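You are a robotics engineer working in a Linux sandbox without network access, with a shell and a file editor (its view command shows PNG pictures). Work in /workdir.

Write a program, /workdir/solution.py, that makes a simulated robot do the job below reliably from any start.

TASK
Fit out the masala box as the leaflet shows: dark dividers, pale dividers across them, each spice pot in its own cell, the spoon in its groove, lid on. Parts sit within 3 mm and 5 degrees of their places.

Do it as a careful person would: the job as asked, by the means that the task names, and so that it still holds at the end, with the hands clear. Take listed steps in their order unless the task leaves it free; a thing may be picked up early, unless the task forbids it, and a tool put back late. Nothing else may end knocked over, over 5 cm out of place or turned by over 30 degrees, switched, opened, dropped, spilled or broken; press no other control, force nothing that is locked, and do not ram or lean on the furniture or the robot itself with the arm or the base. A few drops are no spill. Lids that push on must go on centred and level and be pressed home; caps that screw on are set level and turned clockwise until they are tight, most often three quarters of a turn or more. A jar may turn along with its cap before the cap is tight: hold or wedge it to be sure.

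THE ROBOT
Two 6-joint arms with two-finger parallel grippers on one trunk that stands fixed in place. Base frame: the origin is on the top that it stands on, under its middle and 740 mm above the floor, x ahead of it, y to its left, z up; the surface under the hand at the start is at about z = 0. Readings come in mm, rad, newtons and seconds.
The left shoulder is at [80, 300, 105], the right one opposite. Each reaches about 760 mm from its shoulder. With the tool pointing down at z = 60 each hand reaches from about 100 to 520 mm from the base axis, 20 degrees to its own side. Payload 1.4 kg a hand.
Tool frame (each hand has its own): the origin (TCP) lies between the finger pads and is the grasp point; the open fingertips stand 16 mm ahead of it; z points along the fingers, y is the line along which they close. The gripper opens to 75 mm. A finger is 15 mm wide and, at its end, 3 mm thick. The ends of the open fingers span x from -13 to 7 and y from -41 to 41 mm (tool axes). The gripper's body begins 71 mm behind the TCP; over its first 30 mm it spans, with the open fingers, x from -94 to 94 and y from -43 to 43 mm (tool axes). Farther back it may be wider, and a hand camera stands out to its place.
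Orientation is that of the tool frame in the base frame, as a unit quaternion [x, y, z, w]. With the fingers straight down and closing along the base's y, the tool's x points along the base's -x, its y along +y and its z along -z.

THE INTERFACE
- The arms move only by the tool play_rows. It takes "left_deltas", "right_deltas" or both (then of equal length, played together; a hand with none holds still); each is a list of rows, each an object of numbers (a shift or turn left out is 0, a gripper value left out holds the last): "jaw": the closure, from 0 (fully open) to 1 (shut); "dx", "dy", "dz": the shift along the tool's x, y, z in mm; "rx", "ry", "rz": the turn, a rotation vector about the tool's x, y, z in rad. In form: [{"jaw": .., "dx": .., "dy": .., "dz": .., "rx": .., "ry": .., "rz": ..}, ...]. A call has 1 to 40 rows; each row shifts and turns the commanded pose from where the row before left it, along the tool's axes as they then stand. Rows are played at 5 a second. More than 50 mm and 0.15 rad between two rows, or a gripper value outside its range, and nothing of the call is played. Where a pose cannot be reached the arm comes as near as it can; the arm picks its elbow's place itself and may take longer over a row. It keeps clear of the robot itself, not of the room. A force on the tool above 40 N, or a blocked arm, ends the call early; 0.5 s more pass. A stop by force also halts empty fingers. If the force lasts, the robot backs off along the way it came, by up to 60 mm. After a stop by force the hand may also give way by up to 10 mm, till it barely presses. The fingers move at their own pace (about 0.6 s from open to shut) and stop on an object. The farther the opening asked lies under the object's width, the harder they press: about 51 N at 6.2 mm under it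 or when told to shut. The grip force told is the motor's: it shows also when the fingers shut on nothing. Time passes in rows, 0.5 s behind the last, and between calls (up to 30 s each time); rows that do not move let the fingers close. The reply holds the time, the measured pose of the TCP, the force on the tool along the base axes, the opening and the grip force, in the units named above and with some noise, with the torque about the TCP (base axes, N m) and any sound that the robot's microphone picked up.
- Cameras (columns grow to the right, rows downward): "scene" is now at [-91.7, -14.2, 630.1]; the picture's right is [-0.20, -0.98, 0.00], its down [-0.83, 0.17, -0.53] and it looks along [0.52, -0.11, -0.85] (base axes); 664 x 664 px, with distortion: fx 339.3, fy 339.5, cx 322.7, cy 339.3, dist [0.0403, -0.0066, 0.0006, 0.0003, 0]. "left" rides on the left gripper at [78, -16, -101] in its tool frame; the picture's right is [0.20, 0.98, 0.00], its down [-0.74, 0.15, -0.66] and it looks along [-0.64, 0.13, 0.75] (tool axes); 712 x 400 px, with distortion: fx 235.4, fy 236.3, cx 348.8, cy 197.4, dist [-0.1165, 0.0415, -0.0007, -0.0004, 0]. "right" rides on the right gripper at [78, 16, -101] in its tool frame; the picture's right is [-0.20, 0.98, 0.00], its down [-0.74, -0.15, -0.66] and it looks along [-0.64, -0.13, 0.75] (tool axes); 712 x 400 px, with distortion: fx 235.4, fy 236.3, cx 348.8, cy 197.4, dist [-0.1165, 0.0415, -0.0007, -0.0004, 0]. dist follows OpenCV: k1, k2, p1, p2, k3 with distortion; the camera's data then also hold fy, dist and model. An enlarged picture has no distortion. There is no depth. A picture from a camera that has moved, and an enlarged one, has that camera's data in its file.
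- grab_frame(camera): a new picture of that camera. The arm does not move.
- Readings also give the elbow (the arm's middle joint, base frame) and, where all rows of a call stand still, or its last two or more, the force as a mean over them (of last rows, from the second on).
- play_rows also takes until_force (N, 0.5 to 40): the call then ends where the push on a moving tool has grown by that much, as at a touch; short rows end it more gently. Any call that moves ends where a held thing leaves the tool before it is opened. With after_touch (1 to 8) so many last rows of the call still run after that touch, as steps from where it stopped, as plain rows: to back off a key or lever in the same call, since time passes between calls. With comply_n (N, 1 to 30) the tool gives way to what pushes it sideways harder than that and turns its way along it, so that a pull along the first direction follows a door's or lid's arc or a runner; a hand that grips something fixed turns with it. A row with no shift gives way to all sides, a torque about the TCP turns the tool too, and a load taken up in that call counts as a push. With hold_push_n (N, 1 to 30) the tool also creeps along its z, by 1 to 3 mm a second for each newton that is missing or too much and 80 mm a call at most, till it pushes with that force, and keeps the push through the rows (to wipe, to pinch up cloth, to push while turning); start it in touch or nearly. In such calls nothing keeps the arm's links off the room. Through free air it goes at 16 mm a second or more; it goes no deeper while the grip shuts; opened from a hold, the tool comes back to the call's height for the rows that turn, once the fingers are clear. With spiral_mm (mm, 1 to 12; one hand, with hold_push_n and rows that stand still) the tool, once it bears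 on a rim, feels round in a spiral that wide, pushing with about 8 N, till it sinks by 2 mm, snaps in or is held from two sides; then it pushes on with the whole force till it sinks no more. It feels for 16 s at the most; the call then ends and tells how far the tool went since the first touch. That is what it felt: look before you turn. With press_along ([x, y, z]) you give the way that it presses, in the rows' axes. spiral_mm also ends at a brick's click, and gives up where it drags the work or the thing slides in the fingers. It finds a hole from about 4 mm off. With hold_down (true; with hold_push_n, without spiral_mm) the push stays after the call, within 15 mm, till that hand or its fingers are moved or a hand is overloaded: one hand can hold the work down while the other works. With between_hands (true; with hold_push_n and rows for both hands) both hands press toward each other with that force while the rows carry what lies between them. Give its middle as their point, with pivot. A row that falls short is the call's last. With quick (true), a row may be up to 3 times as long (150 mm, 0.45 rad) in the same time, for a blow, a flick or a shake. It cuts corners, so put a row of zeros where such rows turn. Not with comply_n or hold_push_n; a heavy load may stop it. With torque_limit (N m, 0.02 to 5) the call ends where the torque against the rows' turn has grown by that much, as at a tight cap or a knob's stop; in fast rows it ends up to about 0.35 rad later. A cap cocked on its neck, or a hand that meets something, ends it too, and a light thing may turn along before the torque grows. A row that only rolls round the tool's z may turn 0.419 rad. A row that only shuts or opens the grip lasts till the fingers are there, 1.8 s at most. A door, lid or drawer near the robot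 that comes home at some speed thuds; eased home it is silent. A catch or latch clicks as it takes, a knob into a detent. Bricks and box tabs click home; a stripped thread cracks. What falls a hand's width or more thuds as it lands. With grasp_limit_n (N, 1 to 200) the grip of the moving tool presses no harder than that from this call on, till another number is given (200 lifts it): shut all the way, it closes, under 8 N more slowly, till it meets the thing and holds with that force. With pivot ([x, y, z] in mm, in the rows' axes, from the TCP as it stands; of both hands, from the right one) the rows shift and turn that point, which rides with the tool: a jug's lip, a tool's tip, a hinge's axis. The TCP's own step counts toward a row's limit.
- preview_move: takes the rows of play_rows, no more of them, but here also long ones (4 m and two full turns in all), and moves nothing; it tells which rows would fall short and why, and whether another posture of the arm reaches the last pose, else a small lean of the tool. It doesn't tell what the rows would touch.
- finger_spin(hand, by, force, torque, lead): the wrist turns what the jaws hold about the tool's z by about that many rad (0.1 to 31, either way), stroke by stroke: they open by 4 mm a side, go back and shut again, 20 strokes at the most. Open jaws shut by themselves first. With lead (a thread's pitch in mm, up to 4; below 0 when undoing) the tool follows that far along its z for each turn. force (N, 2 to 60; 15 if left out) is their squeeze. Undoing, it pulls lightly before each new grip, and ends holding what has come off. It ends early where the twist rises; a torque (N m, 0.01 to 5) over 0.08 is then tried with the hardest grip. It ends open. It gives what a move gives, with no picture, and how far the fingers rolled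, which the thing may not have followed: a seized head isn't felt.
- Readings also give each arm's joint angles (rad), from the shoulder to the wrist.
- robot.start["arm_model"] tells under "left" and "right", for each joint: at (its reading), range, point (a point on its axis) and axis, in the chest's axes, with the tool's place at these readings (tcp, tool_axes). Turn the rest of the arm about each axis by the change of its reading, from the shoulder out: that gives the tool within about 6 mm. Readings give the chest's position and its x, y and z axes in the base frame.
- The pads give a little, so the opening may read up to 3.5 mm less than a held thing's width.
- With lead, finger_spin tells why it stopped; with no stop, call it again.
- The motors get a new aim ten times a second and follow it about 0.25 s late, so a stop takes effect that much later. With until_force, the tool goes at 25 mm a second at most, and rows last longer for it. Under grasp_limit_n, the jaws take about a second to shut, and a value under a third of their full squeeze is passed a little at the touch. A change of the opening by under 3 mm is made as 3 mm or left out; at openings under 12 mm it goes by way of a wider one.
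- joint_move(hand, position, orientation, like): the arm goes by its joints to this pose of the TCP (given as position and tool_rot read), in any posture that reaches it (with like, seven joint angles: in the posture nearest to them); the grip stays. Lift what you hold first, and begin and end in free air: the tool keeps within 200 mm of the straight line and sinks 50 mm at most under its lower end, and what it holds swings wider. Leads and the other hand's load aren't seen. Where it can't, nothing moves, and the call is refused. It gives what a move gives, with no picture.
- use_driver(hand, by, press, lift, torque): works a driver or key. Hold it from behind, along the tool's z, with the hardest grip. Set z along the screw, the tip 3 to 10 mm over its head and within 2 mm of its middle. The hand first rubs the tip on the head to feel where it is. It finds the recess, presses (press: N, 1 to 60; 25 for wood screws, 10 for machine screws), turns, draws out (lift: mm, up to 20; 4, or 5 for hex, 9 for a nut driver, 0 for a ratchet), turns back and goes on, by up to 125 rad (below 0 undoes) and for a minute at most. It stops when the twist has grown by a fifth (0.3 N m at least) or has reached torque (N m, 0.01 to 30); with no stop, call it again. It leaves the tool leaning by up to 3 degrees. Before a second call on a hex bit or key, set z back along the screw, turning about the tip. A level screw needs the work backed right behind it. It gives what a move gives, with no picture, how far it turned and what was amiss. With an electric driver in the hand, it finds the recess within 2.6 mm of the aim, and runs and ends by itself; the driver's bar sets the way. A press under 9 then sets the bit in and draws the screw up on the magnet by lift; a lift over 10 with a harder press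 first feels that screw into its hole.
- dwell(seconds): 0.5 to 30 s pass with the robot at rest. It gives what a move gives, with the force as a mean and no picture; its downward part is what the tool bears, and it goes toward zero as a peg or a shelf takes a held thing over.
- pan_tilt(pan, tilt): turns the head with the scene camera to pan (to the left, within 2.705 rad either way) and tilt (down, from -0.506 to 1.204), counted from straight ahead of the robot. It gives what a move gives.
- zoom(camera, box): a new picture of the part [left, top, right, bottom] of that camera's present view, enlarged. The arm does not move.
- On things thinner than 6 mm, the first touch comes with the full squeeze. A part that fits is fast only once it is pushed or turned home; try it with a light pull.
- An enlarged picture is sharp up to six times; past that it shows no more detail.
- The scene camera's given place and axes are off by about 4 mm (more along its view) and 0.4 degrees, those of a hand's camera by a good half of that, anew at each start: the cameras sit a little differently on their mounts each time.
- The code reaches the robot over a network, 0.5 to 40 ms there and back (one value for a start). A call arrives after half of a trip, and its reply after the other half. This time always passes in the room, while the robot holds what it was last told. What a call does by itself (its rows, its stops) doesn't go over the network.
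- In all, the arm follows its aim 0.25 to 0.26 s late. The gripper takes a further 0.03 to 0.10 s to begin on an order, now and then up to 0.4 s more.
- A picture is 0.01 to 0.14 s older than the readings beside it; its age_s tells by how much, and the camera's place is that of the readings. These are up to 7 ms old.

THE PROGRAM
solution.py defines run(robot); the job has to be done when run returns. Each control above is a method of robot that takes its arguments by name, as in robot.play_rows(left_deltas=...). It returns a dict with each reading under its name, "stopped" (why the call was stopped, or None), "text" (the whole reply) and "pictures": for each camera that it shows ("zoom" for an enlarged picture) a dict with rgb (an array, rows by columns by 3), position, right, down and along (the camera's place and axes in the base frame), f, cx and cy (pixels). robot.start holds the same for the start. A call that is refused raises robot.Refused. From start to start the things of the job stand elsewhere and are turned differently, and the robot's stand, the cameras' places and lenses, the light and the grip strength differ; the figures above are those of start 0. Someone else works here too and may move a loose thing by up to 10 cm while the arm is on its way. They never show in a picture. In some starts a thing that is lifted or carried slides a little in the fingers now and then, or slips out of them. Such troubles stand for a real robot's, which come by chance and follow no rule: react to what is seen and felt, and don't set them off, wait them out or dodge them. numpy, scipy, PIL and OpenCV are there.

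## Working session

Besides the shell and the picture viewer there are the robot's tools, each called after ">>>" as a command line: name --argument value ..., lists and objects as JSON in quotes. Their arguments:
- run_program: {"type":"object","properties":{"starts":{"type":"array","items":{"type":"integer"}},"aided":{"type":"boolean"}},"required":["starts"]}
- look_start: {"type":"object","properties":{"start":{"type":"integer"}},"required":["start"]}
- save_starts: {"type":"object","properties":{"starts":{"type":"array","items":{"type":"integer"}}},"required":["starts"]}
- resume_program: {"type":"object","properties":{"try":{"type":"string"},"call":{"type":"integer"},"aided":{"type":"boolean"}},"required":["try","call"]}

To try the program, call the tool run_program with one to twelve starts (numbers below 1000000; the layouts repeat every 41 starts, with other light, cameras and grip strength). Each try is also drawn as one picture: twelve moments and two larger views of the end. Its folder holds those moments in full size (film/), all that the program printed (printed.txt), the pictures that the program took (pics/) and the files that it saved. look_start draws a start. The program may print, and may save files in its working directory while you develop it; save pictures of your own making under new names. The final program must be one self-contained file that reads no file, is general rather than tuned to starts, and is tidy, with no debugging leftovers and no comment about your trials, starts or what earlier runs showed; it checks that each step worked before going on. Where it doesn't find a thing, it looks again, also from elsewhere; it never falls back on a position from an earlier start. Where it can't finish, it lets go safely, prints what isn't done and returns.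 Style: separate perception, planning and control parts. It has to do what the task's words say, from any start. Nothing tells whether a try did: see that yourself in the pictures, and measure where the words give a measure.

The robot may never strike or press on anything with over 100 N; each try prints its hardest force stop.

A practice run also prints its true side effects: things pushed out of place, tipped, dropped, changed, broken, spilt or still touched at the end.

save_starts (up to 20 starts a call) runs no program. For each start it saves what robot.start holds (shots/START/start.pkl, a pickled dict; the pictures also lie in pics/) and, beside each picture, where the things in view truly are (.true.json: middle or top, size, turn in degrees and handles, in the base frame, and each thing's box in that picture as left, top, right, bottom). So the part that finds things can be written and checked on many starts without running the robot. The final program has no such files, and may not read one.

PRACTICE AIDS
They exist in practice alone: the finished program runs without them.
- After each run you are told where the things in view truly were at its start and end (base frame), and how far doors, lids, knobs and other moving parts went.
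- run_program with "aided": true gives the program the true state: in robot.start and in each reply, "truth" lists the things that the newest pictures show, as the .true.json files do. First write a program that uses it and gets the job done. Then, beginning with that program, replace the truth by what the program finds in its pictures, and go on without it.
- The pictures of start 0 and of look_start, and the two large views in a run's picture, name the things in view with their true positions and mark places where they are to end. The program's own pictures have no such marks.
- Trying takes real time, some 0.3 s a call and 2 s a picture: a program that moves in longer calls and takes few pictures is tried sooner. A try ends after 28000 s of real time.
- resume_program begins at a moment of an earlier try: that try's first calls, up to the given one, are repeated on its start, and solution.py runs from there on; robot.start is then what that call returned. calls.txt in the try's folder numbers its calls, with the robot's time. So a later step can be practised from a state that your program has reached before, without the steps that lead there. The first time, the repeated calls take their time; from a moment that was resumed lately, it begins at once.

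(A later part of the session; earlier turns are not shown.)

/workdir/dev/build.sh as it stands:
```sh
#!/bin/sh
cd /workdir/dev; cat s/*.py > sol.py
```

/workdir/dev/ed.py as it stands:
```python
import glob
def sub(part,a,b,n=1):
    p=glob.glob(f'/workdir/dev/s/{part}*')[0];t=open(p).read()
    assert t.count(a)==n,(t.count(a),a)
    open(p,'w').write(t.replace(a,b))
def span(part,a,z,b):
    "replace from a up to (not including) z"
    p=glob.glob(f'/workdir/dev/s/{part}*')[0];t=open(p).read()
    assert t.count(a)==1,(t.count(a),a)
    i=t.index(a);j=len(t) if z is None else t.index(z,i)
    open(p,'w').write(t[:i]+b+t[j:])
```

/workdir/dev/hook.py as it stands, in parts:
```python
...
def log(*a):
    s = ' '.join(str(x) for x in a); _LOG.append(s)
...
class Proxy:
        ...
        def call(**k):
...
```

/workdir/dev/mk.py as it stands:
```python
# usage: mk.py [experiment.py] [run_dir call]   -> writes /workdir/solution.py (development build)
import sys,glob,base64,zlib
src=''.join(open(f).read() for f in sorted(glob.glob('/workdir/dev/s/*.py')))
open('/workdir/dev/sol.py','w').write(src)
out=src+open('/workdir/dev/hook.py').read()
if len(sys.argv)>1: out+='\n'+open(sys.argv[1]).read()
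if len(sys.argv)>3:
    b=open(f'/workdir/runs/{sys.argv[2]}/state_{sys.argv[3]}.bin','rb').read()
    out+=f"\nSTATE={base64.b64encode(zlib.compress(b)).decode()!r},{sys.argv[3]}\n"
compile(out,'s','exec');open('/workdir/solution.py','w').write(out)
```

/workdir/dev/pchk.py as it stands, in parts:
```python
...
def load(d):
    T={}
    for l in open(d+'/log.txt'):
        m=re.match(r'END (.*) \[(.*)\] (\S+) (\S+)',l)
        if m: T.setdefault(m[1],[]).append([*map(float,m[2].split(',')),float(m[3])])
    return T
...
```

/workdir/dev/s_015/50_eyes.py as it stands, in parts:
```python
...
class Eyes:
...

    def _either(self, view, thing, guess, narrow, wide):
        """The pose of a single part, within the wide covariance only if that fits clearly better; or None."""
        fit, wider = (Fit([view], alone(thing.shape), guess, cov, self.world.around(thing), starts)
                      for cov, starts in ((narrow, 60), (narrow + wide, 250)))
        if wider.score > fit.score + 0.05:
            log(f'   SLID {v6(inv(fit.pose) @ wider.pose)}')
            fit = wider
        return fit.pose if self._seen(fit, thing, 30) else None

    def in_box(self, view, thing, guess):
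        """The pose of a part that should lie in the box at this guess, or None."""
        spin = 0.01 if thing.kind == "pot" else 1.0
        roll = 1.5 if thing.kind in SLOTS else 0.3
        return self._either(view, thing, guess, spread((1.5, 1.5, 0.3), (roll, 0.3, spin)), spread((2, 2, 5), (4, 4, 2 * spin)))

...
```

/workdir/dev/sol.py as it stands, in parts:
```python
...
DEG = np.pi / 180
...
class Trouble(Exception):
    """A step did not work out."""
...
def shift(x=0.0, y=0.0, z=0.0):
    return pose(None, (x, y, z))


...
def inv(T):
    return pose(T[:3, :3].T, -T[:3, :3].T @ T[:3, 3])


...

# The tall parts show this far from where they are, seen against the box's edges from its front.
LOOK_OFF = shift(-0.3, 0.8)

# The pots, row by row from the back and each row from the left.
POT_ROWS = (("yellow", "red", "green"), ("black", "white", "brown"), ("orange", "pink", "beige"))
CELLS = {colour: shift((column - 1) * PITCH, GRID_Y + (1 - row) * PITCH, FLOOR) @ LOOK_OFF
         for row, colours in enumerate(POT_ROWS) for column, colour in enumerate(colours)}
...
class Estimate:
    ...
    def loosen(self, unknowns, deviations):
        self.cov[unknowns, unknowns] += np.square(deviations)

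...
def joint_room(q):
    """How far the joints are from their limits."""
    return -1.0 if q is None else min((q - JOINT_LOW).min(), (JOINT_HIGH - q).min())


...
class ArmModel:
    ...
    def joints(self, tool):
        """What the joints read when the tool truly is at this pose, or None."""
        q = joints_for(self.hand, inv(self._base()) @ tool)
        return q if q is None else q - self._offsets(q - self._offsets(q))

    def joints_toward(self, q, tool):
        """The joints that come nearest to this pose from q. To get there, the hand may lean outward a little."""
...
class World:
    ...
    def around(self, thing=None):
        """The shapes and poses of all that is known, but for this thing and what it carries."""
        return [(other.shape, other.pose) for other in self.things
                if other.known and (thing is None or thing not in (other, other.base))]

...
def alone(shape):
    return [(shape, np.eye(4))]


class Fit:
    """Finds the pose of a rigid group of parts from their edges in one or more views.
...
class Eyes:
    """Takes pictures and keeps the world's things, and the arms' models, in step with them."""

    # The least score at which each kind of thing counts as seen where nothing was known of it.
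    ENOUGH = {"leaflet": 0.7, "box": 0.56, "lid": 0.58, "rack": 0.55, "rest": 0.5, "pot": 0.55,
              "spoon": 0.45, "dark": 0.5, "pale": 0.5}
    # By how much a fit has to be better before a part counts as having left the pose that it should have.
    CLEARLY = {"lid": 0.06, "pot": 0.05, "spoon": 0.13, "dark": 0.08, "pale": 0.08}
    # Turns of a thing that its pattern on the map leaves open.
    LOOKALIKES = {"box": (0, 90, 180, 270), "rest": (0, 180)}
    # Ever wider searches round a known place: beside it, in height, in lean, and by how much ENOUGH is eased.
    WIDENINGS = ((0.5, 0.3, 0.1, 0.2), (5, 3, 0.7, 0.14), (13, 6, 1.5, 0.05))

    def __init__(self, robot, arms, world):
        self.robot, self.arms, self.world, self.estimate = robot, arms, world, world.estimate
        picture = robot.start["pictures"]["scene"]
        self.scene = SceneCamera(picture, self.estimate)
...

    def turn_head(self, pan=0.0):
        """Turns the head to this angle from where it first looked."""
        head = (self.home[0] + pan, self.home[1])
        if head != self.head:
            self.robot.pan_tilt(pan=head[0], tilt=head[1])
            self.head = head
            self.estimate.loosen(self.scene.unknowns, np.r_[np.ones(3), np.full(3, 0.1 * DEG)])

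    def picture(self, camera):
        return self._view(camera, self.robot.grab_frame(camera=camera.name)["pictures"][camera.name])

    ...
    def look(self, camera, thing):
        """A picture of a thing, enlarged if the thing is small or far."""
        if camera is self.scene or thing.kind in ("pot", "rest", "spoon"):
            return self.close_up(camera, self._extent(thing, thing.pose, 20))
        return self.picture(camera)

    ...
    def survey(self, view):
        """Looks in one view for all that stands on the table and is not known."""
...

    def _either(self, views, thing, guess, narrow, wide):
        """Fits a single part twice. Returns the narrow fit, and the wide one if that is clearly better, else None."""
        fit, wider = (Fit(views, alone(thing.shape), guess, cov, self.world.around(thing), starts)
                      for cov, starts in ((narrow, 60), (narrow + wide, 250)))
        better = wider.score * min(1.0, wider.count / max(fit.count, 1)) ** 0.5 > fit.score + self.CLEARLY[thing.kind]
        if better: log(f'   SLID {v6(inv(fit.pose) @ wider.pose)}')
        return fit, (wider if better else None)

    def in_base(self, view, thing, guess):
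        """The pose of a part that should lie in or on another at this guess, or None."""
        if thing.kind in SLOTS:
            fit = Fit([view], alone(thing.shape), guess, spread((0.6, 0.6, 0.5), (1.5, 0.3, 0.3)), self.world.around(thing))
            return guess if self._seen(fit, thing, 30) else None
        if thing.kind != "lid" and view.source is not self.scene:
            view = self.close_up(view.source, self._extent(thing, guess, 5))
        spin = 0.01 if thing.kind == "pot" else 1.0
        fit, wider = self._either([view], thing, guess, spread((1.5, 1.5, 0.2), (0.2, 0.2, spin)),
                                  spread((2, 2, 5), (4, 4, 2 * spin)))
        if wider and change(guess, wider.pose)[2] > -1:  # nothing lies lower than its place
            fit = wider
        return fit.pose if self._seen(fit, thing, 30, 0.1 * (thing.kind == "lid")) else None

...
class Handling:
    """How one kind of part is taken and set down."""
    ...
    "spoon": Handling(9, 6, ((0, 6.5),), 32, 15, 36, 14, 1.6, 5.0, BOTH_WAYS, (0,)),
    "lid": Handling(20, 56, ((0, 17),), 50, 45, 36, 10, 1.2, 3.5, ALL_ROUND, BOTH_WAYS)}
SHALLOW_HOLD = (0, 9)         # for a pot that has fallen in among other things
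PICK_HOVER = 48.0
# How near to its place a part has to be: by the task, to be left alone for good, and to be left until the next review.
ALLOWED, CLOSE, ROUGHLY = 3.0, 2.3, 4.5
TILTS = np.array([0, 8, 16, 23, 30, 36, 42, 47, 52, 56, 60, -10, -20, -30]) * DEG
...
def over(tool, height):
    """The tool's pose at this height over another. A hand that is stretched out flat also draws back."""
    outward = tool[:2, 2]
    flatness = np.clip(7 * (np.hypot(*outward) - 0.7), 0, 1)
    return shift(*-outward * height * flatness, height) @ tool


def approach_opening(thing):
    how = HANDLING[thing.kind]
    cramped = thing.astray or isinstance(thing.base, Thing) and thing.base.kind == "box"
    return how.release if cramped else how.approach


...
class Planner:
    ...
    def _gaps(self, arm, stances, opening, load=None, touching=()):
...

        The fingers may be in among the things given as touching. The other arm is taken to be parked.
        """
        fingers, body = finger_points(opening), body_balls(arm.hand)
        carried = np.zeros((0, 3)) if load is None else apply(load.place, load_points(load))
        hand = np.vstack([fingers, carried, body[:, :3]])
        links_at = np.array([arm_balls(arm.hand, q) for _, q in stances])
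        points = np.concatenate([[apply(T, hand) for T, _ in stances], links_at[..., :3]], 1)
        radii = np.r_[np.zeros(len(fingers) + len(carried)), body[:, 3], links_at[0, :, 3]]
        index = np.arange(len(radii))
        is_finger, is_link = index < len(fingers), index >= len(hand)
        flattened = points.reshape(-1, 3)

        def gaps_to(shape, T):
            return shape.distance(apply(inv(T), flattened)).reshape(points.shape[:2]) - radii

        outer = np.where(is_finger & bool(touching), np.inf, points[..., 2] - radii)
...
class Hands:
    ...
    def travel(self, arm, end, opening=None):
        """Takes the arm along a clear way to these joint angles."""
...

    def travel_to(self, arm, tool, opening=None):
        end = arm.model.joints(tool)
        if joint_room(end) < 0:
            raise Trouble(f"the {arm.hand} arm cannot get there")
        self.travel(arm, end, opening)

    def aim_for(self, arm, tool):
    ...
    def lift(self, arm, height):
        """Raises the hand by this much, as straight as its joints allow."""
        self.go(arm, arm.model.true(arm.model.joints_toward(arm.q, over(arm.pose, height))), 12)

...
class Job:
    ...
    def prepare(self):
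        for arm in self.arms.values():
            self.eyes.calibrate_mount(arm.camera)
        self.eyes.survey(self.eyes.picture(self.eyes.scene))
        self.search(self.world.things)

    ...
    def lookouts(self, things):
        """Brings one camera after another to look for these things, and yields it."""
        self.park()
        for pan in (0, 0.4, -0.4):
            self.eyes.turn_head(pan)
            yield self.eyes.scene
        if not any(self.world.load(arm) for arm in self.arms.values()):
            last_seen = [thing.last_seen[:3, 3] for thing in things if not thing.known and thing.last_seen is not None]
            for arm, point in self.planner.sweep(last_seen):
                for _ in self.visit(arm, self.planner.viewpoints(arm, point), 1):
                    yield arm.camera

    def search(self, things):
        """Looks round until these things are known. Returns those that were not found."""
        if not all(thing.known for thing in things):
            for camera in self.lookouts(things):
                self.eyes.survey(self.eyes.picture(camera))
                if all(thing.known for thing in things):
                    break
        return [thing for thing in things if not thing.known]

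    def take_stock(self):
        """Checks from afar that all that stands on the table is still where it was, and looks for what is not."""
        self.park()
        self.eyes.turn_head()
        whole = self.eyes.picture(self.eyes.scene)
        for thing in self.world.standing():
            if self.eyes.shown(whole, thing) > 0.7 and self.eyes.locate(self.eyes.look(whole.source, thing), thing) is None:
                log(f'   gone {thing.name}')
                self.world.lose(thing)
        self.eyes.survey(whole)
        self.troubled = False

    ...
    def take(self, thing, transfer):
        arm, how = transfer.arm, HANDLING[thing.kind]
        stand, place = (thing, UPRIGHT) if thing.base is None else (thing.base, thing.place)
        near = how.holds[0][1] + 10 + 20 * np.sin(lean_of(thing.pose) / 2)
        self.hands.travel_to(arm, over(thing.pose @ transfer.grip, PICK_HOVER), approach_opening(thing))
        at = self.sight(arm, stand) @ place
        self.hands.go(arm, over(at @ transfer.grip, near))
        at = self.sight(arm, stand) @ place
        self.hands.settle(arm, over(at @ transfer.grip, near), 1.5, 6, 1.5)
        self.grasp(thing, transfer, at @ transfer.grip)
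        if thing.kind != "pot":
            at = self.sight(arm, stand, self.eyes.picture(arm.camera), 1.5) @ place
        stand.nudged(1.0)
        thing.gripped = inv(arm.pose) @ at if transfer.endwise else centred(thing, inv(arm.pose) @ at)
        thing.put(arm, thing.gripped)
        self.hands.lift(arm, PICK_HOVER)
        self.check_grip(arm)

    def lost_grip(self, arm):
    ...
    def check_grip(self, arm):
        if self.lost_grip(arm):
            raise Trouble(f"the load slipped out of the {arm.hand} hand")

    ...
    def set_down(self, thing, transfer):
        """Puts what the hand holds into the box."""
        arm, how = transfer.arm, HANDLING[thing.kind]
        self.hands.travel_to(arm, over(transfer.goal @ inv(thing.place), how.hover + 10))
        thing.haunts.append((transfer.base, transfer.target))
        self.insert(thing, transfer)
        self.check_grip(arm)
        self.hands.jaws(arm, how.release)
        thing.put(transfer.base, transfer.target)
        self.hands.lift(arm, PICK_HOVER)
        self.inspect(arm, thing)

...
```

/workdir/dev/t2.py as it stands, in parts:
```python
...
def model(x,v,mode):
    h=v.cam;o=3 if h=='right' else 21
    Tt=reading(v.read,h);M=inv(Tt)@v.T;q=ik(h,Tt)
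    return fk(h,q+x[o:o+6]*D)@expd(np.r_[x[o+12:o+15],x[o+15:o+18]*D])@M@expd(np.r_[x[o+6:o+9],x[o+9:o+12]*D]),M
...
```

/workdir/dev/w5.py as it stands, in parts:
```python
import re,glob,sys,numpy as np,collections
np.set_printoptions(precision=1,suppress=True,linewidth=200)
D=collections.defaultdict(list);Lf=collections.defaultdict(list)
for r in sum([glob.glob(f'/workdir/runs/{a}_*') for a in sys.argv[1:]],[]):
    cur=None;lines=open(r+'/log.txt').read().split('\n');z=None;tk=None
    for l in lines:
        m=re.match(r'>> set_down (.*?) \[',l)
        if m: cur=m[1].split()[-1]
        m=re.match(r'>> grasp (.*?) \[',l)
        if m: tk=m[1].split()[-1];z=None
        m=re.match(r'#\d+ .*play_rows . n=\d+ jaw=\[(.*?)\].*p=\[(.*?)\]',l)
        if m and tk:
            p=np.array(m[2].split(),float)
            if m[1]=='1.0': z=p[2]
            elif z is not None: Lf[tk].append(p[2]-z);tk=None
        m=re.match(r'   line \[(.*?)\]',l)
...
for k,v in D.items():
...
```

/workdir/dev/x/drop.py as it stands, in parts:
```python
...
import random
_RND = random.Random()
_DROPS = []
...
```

View /workdir/dev/a.png

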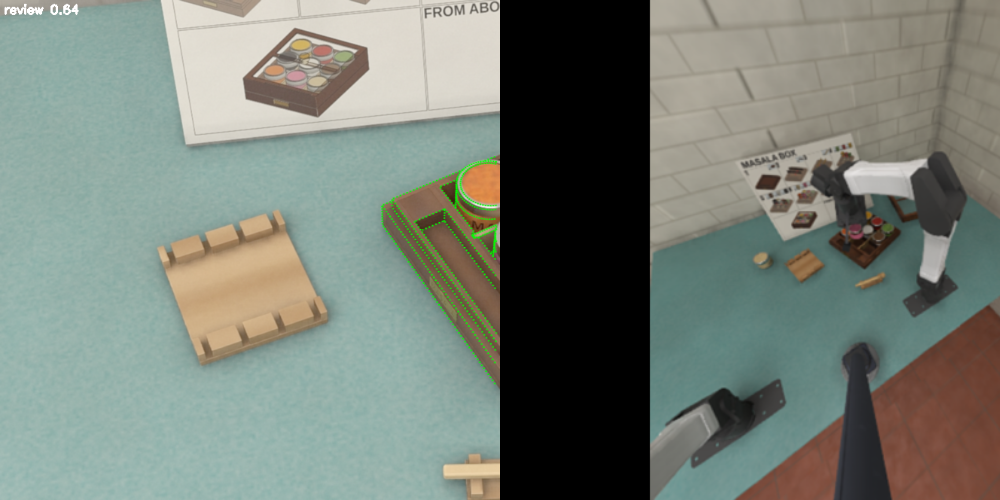

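```bash
cd /workdir/dev; cat > e6.py <<'E'
from ed import *
span('20','''# The tall parts show''','# The pots, row by row','')
sub('20',' @ LOOK_OFF','',2)
sub('50','''    # Turns of a thing that its pattern''','''    # How much farther from the camera the round and tall parts show, against the box's edges, than they are.
    SEEM_FARTHER = {"lid": 0.55, "pot": 0.7, "spoon": 0.4}
    # Turns of a thing that its pattern''')
span('50','    def _either(self','        better = wider','''    def _either(self, view, thing, guess, narrow, wide):
        """Fits a single part twice. Returns the narrow fit, and the wide one if that is clearly better, else None."""
        fit, wider = (Fit([view], alone(thing.shape), guess, cov, self.world.around(thing), starts)
                      for cov, starts in ((narrow, 60), (narrow + wide, 250)))
        back = (view.camera - guess)[:2, 3]
        nearer = shift(*back * self.SEEM_FARTHER.get(thing.kind, 0) / max(np.hypot(*back), 20))
        fit.pose, wider.pose = nearer @ fit.pose, nearer @ wider.pose
''')
sub('50','self._either([view], thing','self._either(view, thing',2)
span('50','    def turn_head(self','    def picture(self','''    def overview(self, pan=0.0):
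        """A picture from the head, turned by this angle from where it first looked."""
        head = (self.home[0] + pan, self.home[1])
        if head != self.head:
            self.robot.pan_tilt(pan=head[0], tilt=head[1])
            self.head = head
            self.estimate.loosen(self.scene.unknowns, np.r_[np.ones(3), np.full(3, 0.1 * DEG)])
        return self.picture(self.scene)

''')
sub('80','self.eyes.survey(self.eyes.picture(self.eyes.scene))','self.eyes.survey(self.eyes.overview())')
sub('80','''"""Brings one camera after another to look for these things, and yields it."""''','''"""Yields pictures from ever other places in which to look for these things."""''')
sub('80','''            self.eyes.turn_head(pan)
            yield self.eyes.scene
''','''            yield self.eyes.overview(pan)
''')
sub('80','                    yield arm.camera\n','                    yield self.eyes.picture(arm.camera)\n')
sub('80','''            for camera in self.lookouts(things):
                self.eyes.survey(self.eyes.picture(camera))
''','''            for view in self.lookouts(things):
                self.eyes.survey(view)
''')
sub('80','''        self.eyes.turn_head()
        whole = self.eyes.picture(self.eyes.scene)
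''','''        whole = self.eyes.overview()
''')
sub('80','''        self.eyes.turn_head()
        view = self.eyes.look(self.eyes.scene, self.world.box)
''','''        view = self.eyes.look(self.eyes.overview().source, self.world.box)
''')
# carry higher
sub('60','''PICK_HOVER = 48.0
''','''PICK_HOVER = 48.0
SAG = 16.0                    # how much higher a load is carried, since the arm gives and the load may slide
''')
sub('60','"lid": Handling(20, 56, ((0, 17),), 50, 45, 36,','"lid": Handling(20, 56, ((0, 17),), 50, 45, 46,')
sub('60','''        radii = np.r_[np.zeros(len(fingers) + len(carried)), body[:, 3], links_at[0, :, 3]]''','''        radii = np.r_[np.zeros(len(fingers)), np.full(len(carried), SAG / 2), body[:, 3], links_at[0, :, 3]]''')
sub('70','''    def travel_to(self, arm, tool, opening=None):
        end = arm.model.joints(tool)
        if joint_room(end) < 0:
            raise Trouble(f"the {arm.hand} arm cannot get there")
        self.travel(arm, end, opening)
''','''    def travel_over(self, arm, tool, height, opening=None):
        """Takes the hand to this height over a tool pose; with a load, as much higher as it may sag."""
        end = arm.model.joints(over(tool, height / 2))
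        if joint_room(end) < 0:
            raise Trouble(f"the {arm.hand} arm cannot get there")
        height += SAG * (self.planner.world.load(arm) is not None)
        self.travel(arm, arm.model.joints_toward(end, over(tool, height)), opening)
''')
sub('80','self.hands.travel_to(arm, over(thing.pose @ transfer.grip, PICK_HOVER), approach_opening(thing))','self.hands.travel_over(arm, thing.pose @ transfer.grip, PICK_HOVER, approach_opening(thing))')
sub('80','self.hands.travel_to(arm, over(transfer.goal @ inv(thing.place), how.hover + 10))','self.hands.travel_over(arm, transfer.goal @ inv(thing.place), how.hover + 10)',2)
sub('80','''        self.hands.lift(arm, PICK_HOVER)
        self.check_grip(arm)
''','''        self.hands.lift(arm, PICK_HOVER + SAG)
        self.check_grip(arm)
''')
E
python3 e6.py; sh build.sh; grep -n "turn_head\|travel_to\|LOOK_OFF" s/*.py x/drop.py hook.py
```

```text
(no output)
```

```bash
cd /workdir/dev; cat > bm.py <<'E'
# box (and other bystander) moves per call.  usage: bm.py RUN
import pickle,numpy as np,sys,glob,re
for d in sorted(sum((glob.glob(f'/workdir/runs/{a}*') for a in sys.argv[1:]),[])):
    R=pickle.load(open(d+'/rec.pkl','rb'));st={};s=c=''
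    for l in open(d+'/log.txt'):
        if l.startswith('>> '): 
            s=l.split()[1]
            if s=='bring': c=l.split()[2]
        m=re.match(r'#(\d+)',l)
        if m: st[int(m[1])]=c+':'+s
    last={};o=[]
    for n,name,k,r in R:
        for t in r.get('truth') or []:
            if t['name'] in('wooden masala box','divider rest','little spoon rest') or 'leaf' in t['name']:
                p=np.r_[t['centre'],t['yaw']];q=last.get(t['name'],p);last[t['name']]=p;e=p-q;e[3]=(e[3]+180)%360-180
                if np.linalg.norm(e[:3])>=3 or abs(e[3])>=2: o.append(f"#{n} {st.get(n)} {t['name'].split()[-2]} {e.astype(int).tolist()}")
    if o: print(d.split('/')[-1],'; '.join(o))
E
python3 bm.py 022 027
```

```text
027_start119 #320 yellow:insert masala [-3, 0, 0, 1]
027_start84 #571 lid:set_down masala [-16, 147, 0, 8]
```

```bash
cd /workdir/dev; python3 - <<'E'
import pickle,numpy as np
R=pickle.load(open('/workdir/runs/027_start119/rec.pkl','rb'));last=None;o=[]
for n,name,k,r in R:
    T={t['name']:t for t in r.get('truth') or []}
    if 'wooden masala box' in T:
        c=[int(x) for x in (*T['wooden masala box']['centre'][:2],T['wooden masala box']['yaw'])]
        if c!=last: o.append(f'{n}{c}')
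        last=c
print(' '.join(o))
E
L=../runs/027_start119/log.txt; a=$(grep -n "^>> set_down yellow" $L | head -1 | cut -d: -f1); sed -n "$a,$((a+150))p" $L | grep "^#.*play_rows\|^   line\|^   sink\|^   centre\|^>>\|^   insp" | cut -c1-130 | head -44
```

```text
1[441, 44, -1] 79[441, 45, 0] 82[440, 45, 0] 97[441, 45, 0] 100[439, 45, 1] 121[437, 46, 1] 142[438, 46, 1] 154[437, 46, 2] 157[436, 46, 2] 273[436, 45, 2] 279[436, 46, 2] 320[433, 46, 3]
>> set_down yellow pot [left tilt 0 cost 0.4]
#299 t=285.5 play_rows l n=15 jaw=[]  p=[373.4 121.2 106.2] F=[-1.7  0.8 -1.8] op=48.8 g=57.0
>> insert yellow pot [left tilt 0 cost 0.4]
   line [-0.5  0.2 58.6 -0.1  0.4  0.2] beside 0.5
#302 t=287.6 play_rows l n=5 jaw=[]  p=[372.8 120.4  82.3] F=[ 0.9 -1.4 -0.1] op=48.8 g=56.9
   line [-0.4  0.7 34.3 -0.   0.3  0.2] beside 0.8
#305 t=289.8 play_rows l n=6 jaw=[]  p=[374.  119.1  70.5] F=[ 0.8 -0.7  0.6] op=48.8 g=57.1
   sink to 21: over 23.0 limit 26 off [ 1.3 -0.2 22.8 -0.3 -0.2 -0.1] F [ 0.8 -0.7  0.6]
#308 t=292.9 play_rows l n=10 jaw=[]  p=[373.9 118.9  47.6] F=[ 2.4 -1.4  2.8] op=48.8 g=57.1
   sink to -3: over -0.0 limit 4.0 off [ 1.1 -0.3 -0.1 -0.  -0.2 -0.1] F [ 2.4 -1.4  2.8]
   centre [ 1.1 -0.3 -0.1 -0.  -0.2 -0.1]
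#311 t=294.4 play_rows l n=2 jaw=[]  p=[373.9 119.1  47.7] F=[ 2.7 -1.5  2.2] op=48.8 g=56.9
   centre [ 1.2 -0.2 -0.  -0.  -0.4 -0.1]
#314 t=295.8 play_rows l n=2 jaw=[]  p=[373.8 118.9  47.8] F=[ 2.2 -1.7  2.3] op=48.8 g=56.9
   centre [ 1.2 -0.2  0.  -0.1 -0.4 -0.1]
#317 t=297.2 play_rows l n=2 jaw=[]  p=[373.7 119.2  47.7] F=[ 3.2 -2.5  3.3] op=48.8 g=57.2
#320 t=299.1 play_rows l n=1 jaw=[0.23]  p=[375.1 118.9  47.9] F=[ 0.  -0.5 -0.4] op=57.8 g=0.0
#321 t=300.6 play_rows l n=5 jaw=[]  p=[369.  121.5  91. ] F=[-3.6  3.1 -2.9] op=57.8 g=0.1
>> inspect left yellow pot
   inspect yellow pot [ 2.   0.  -0.5  0.3  0.1  0. ]
>> bring red pot 
>> choose red pot 
>> take red pot [left tilt 8 cost 1.1]
#327 t=307.0 play_rows l n=23 jaw=[0.0]  p=[227.4 230.5  93.2] F=[2.4 1.4 3.5] op=74.8 g=0.1
#329 t=308.4 play_rows l n=3 jaw=[]  p=[227.3 231.7  68.8] F=[0.7 0.1 1.5] op=74.8 g=0.1
>> grasp red pot [left tilt 8 cost 1.1] 
#331 t=309.8 play_rows l n=4 jaw=[]  p=[227.6 230.5  45.5] F=[ 1.1 -0.7  1. ] op=74.8 g=0.0
#332 t=311.2 play_rows l n=1 jaw=[1.0]  p=[227.5 230.1  45.5] F=[-0.1  0.4  0.5] op=49.0 g=56.7
#333 t=312.8 play_rows l n=5 jaw=[]  p=[227.  231.2  89.3] F=[ 0.1  0.4 -1.8] op=49.0 g=57.8
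>> set_down red pot [left tilt 8 cost 1.1]
#335 t=316.0 play_rows l n=13 jaw=[]  p=[431.5 122.1 111.7] F=[-7.8  2.9 -4.3] op=49.0 g=57.6
>> insert red pot [left tilt 8 cost 1.1]
   line [ 1.5  4.4 59.4  0.2  0.1  0.4] beside 4.7
#338 t=317.5 play_rows l n=2 jaw=[]  p=[427.5 121.7 107.1] F=[ 2.5 -1.2  0.3] op=49.0 g=57.0
   line [-1.5  1.5 54.3 -0.2  0.5  0.1] beside 2.1
#341 t=319.4 play_rows l n=4 jaw=[]  p=[427.5 118.8  88.5] F=[ 2.8 -0.7 -0.8] op=49.0 g=57.0
   line [ 0.7 -0.4 35.4 -0.2  0.4 -0.3] beside 0.9
#344 t=321.7 play_rows l n=6 jaw=[]  p=[425.5 119.5  74.1] F=[1.3 0.2 0.2] op=49.0 g=56.4
   sink to 21: over 21.8 limit 26 off [-0.7 -1.8 21.7  0.1 -0.2 -0.4] F [1.3 0.2 0.2]
#347 t=324.8 play_rows l n=10 jaw=[]  p=[427.5 119.9  52.5] F=[ 1.1 -0.3  0.1] op=49.0 g=56.5
   sink to -3: over 0.3 limit 4.0 off [ 1.3 -0.8 -0.1  0.2 -0.9 -0.2] F [ 1.1 -0.3  0.1]
   centre [ 1.3 -0.8 -0.1  0.2 -0.9 -0.2]
#350 t=326.2 play_rows l n=2 jaw=[]  p=[427.4 120.4  52.7] F=[ 0.8 -1.4  0.3] op=49.0 g=56.9
   centre [ 1.1 -0.7 -0.4  0.2 -0.9 -0.2]
```

```bash
cd /workdir/dev; python3 mk.py; cp -r s s_028
```

```text
(no output)
```

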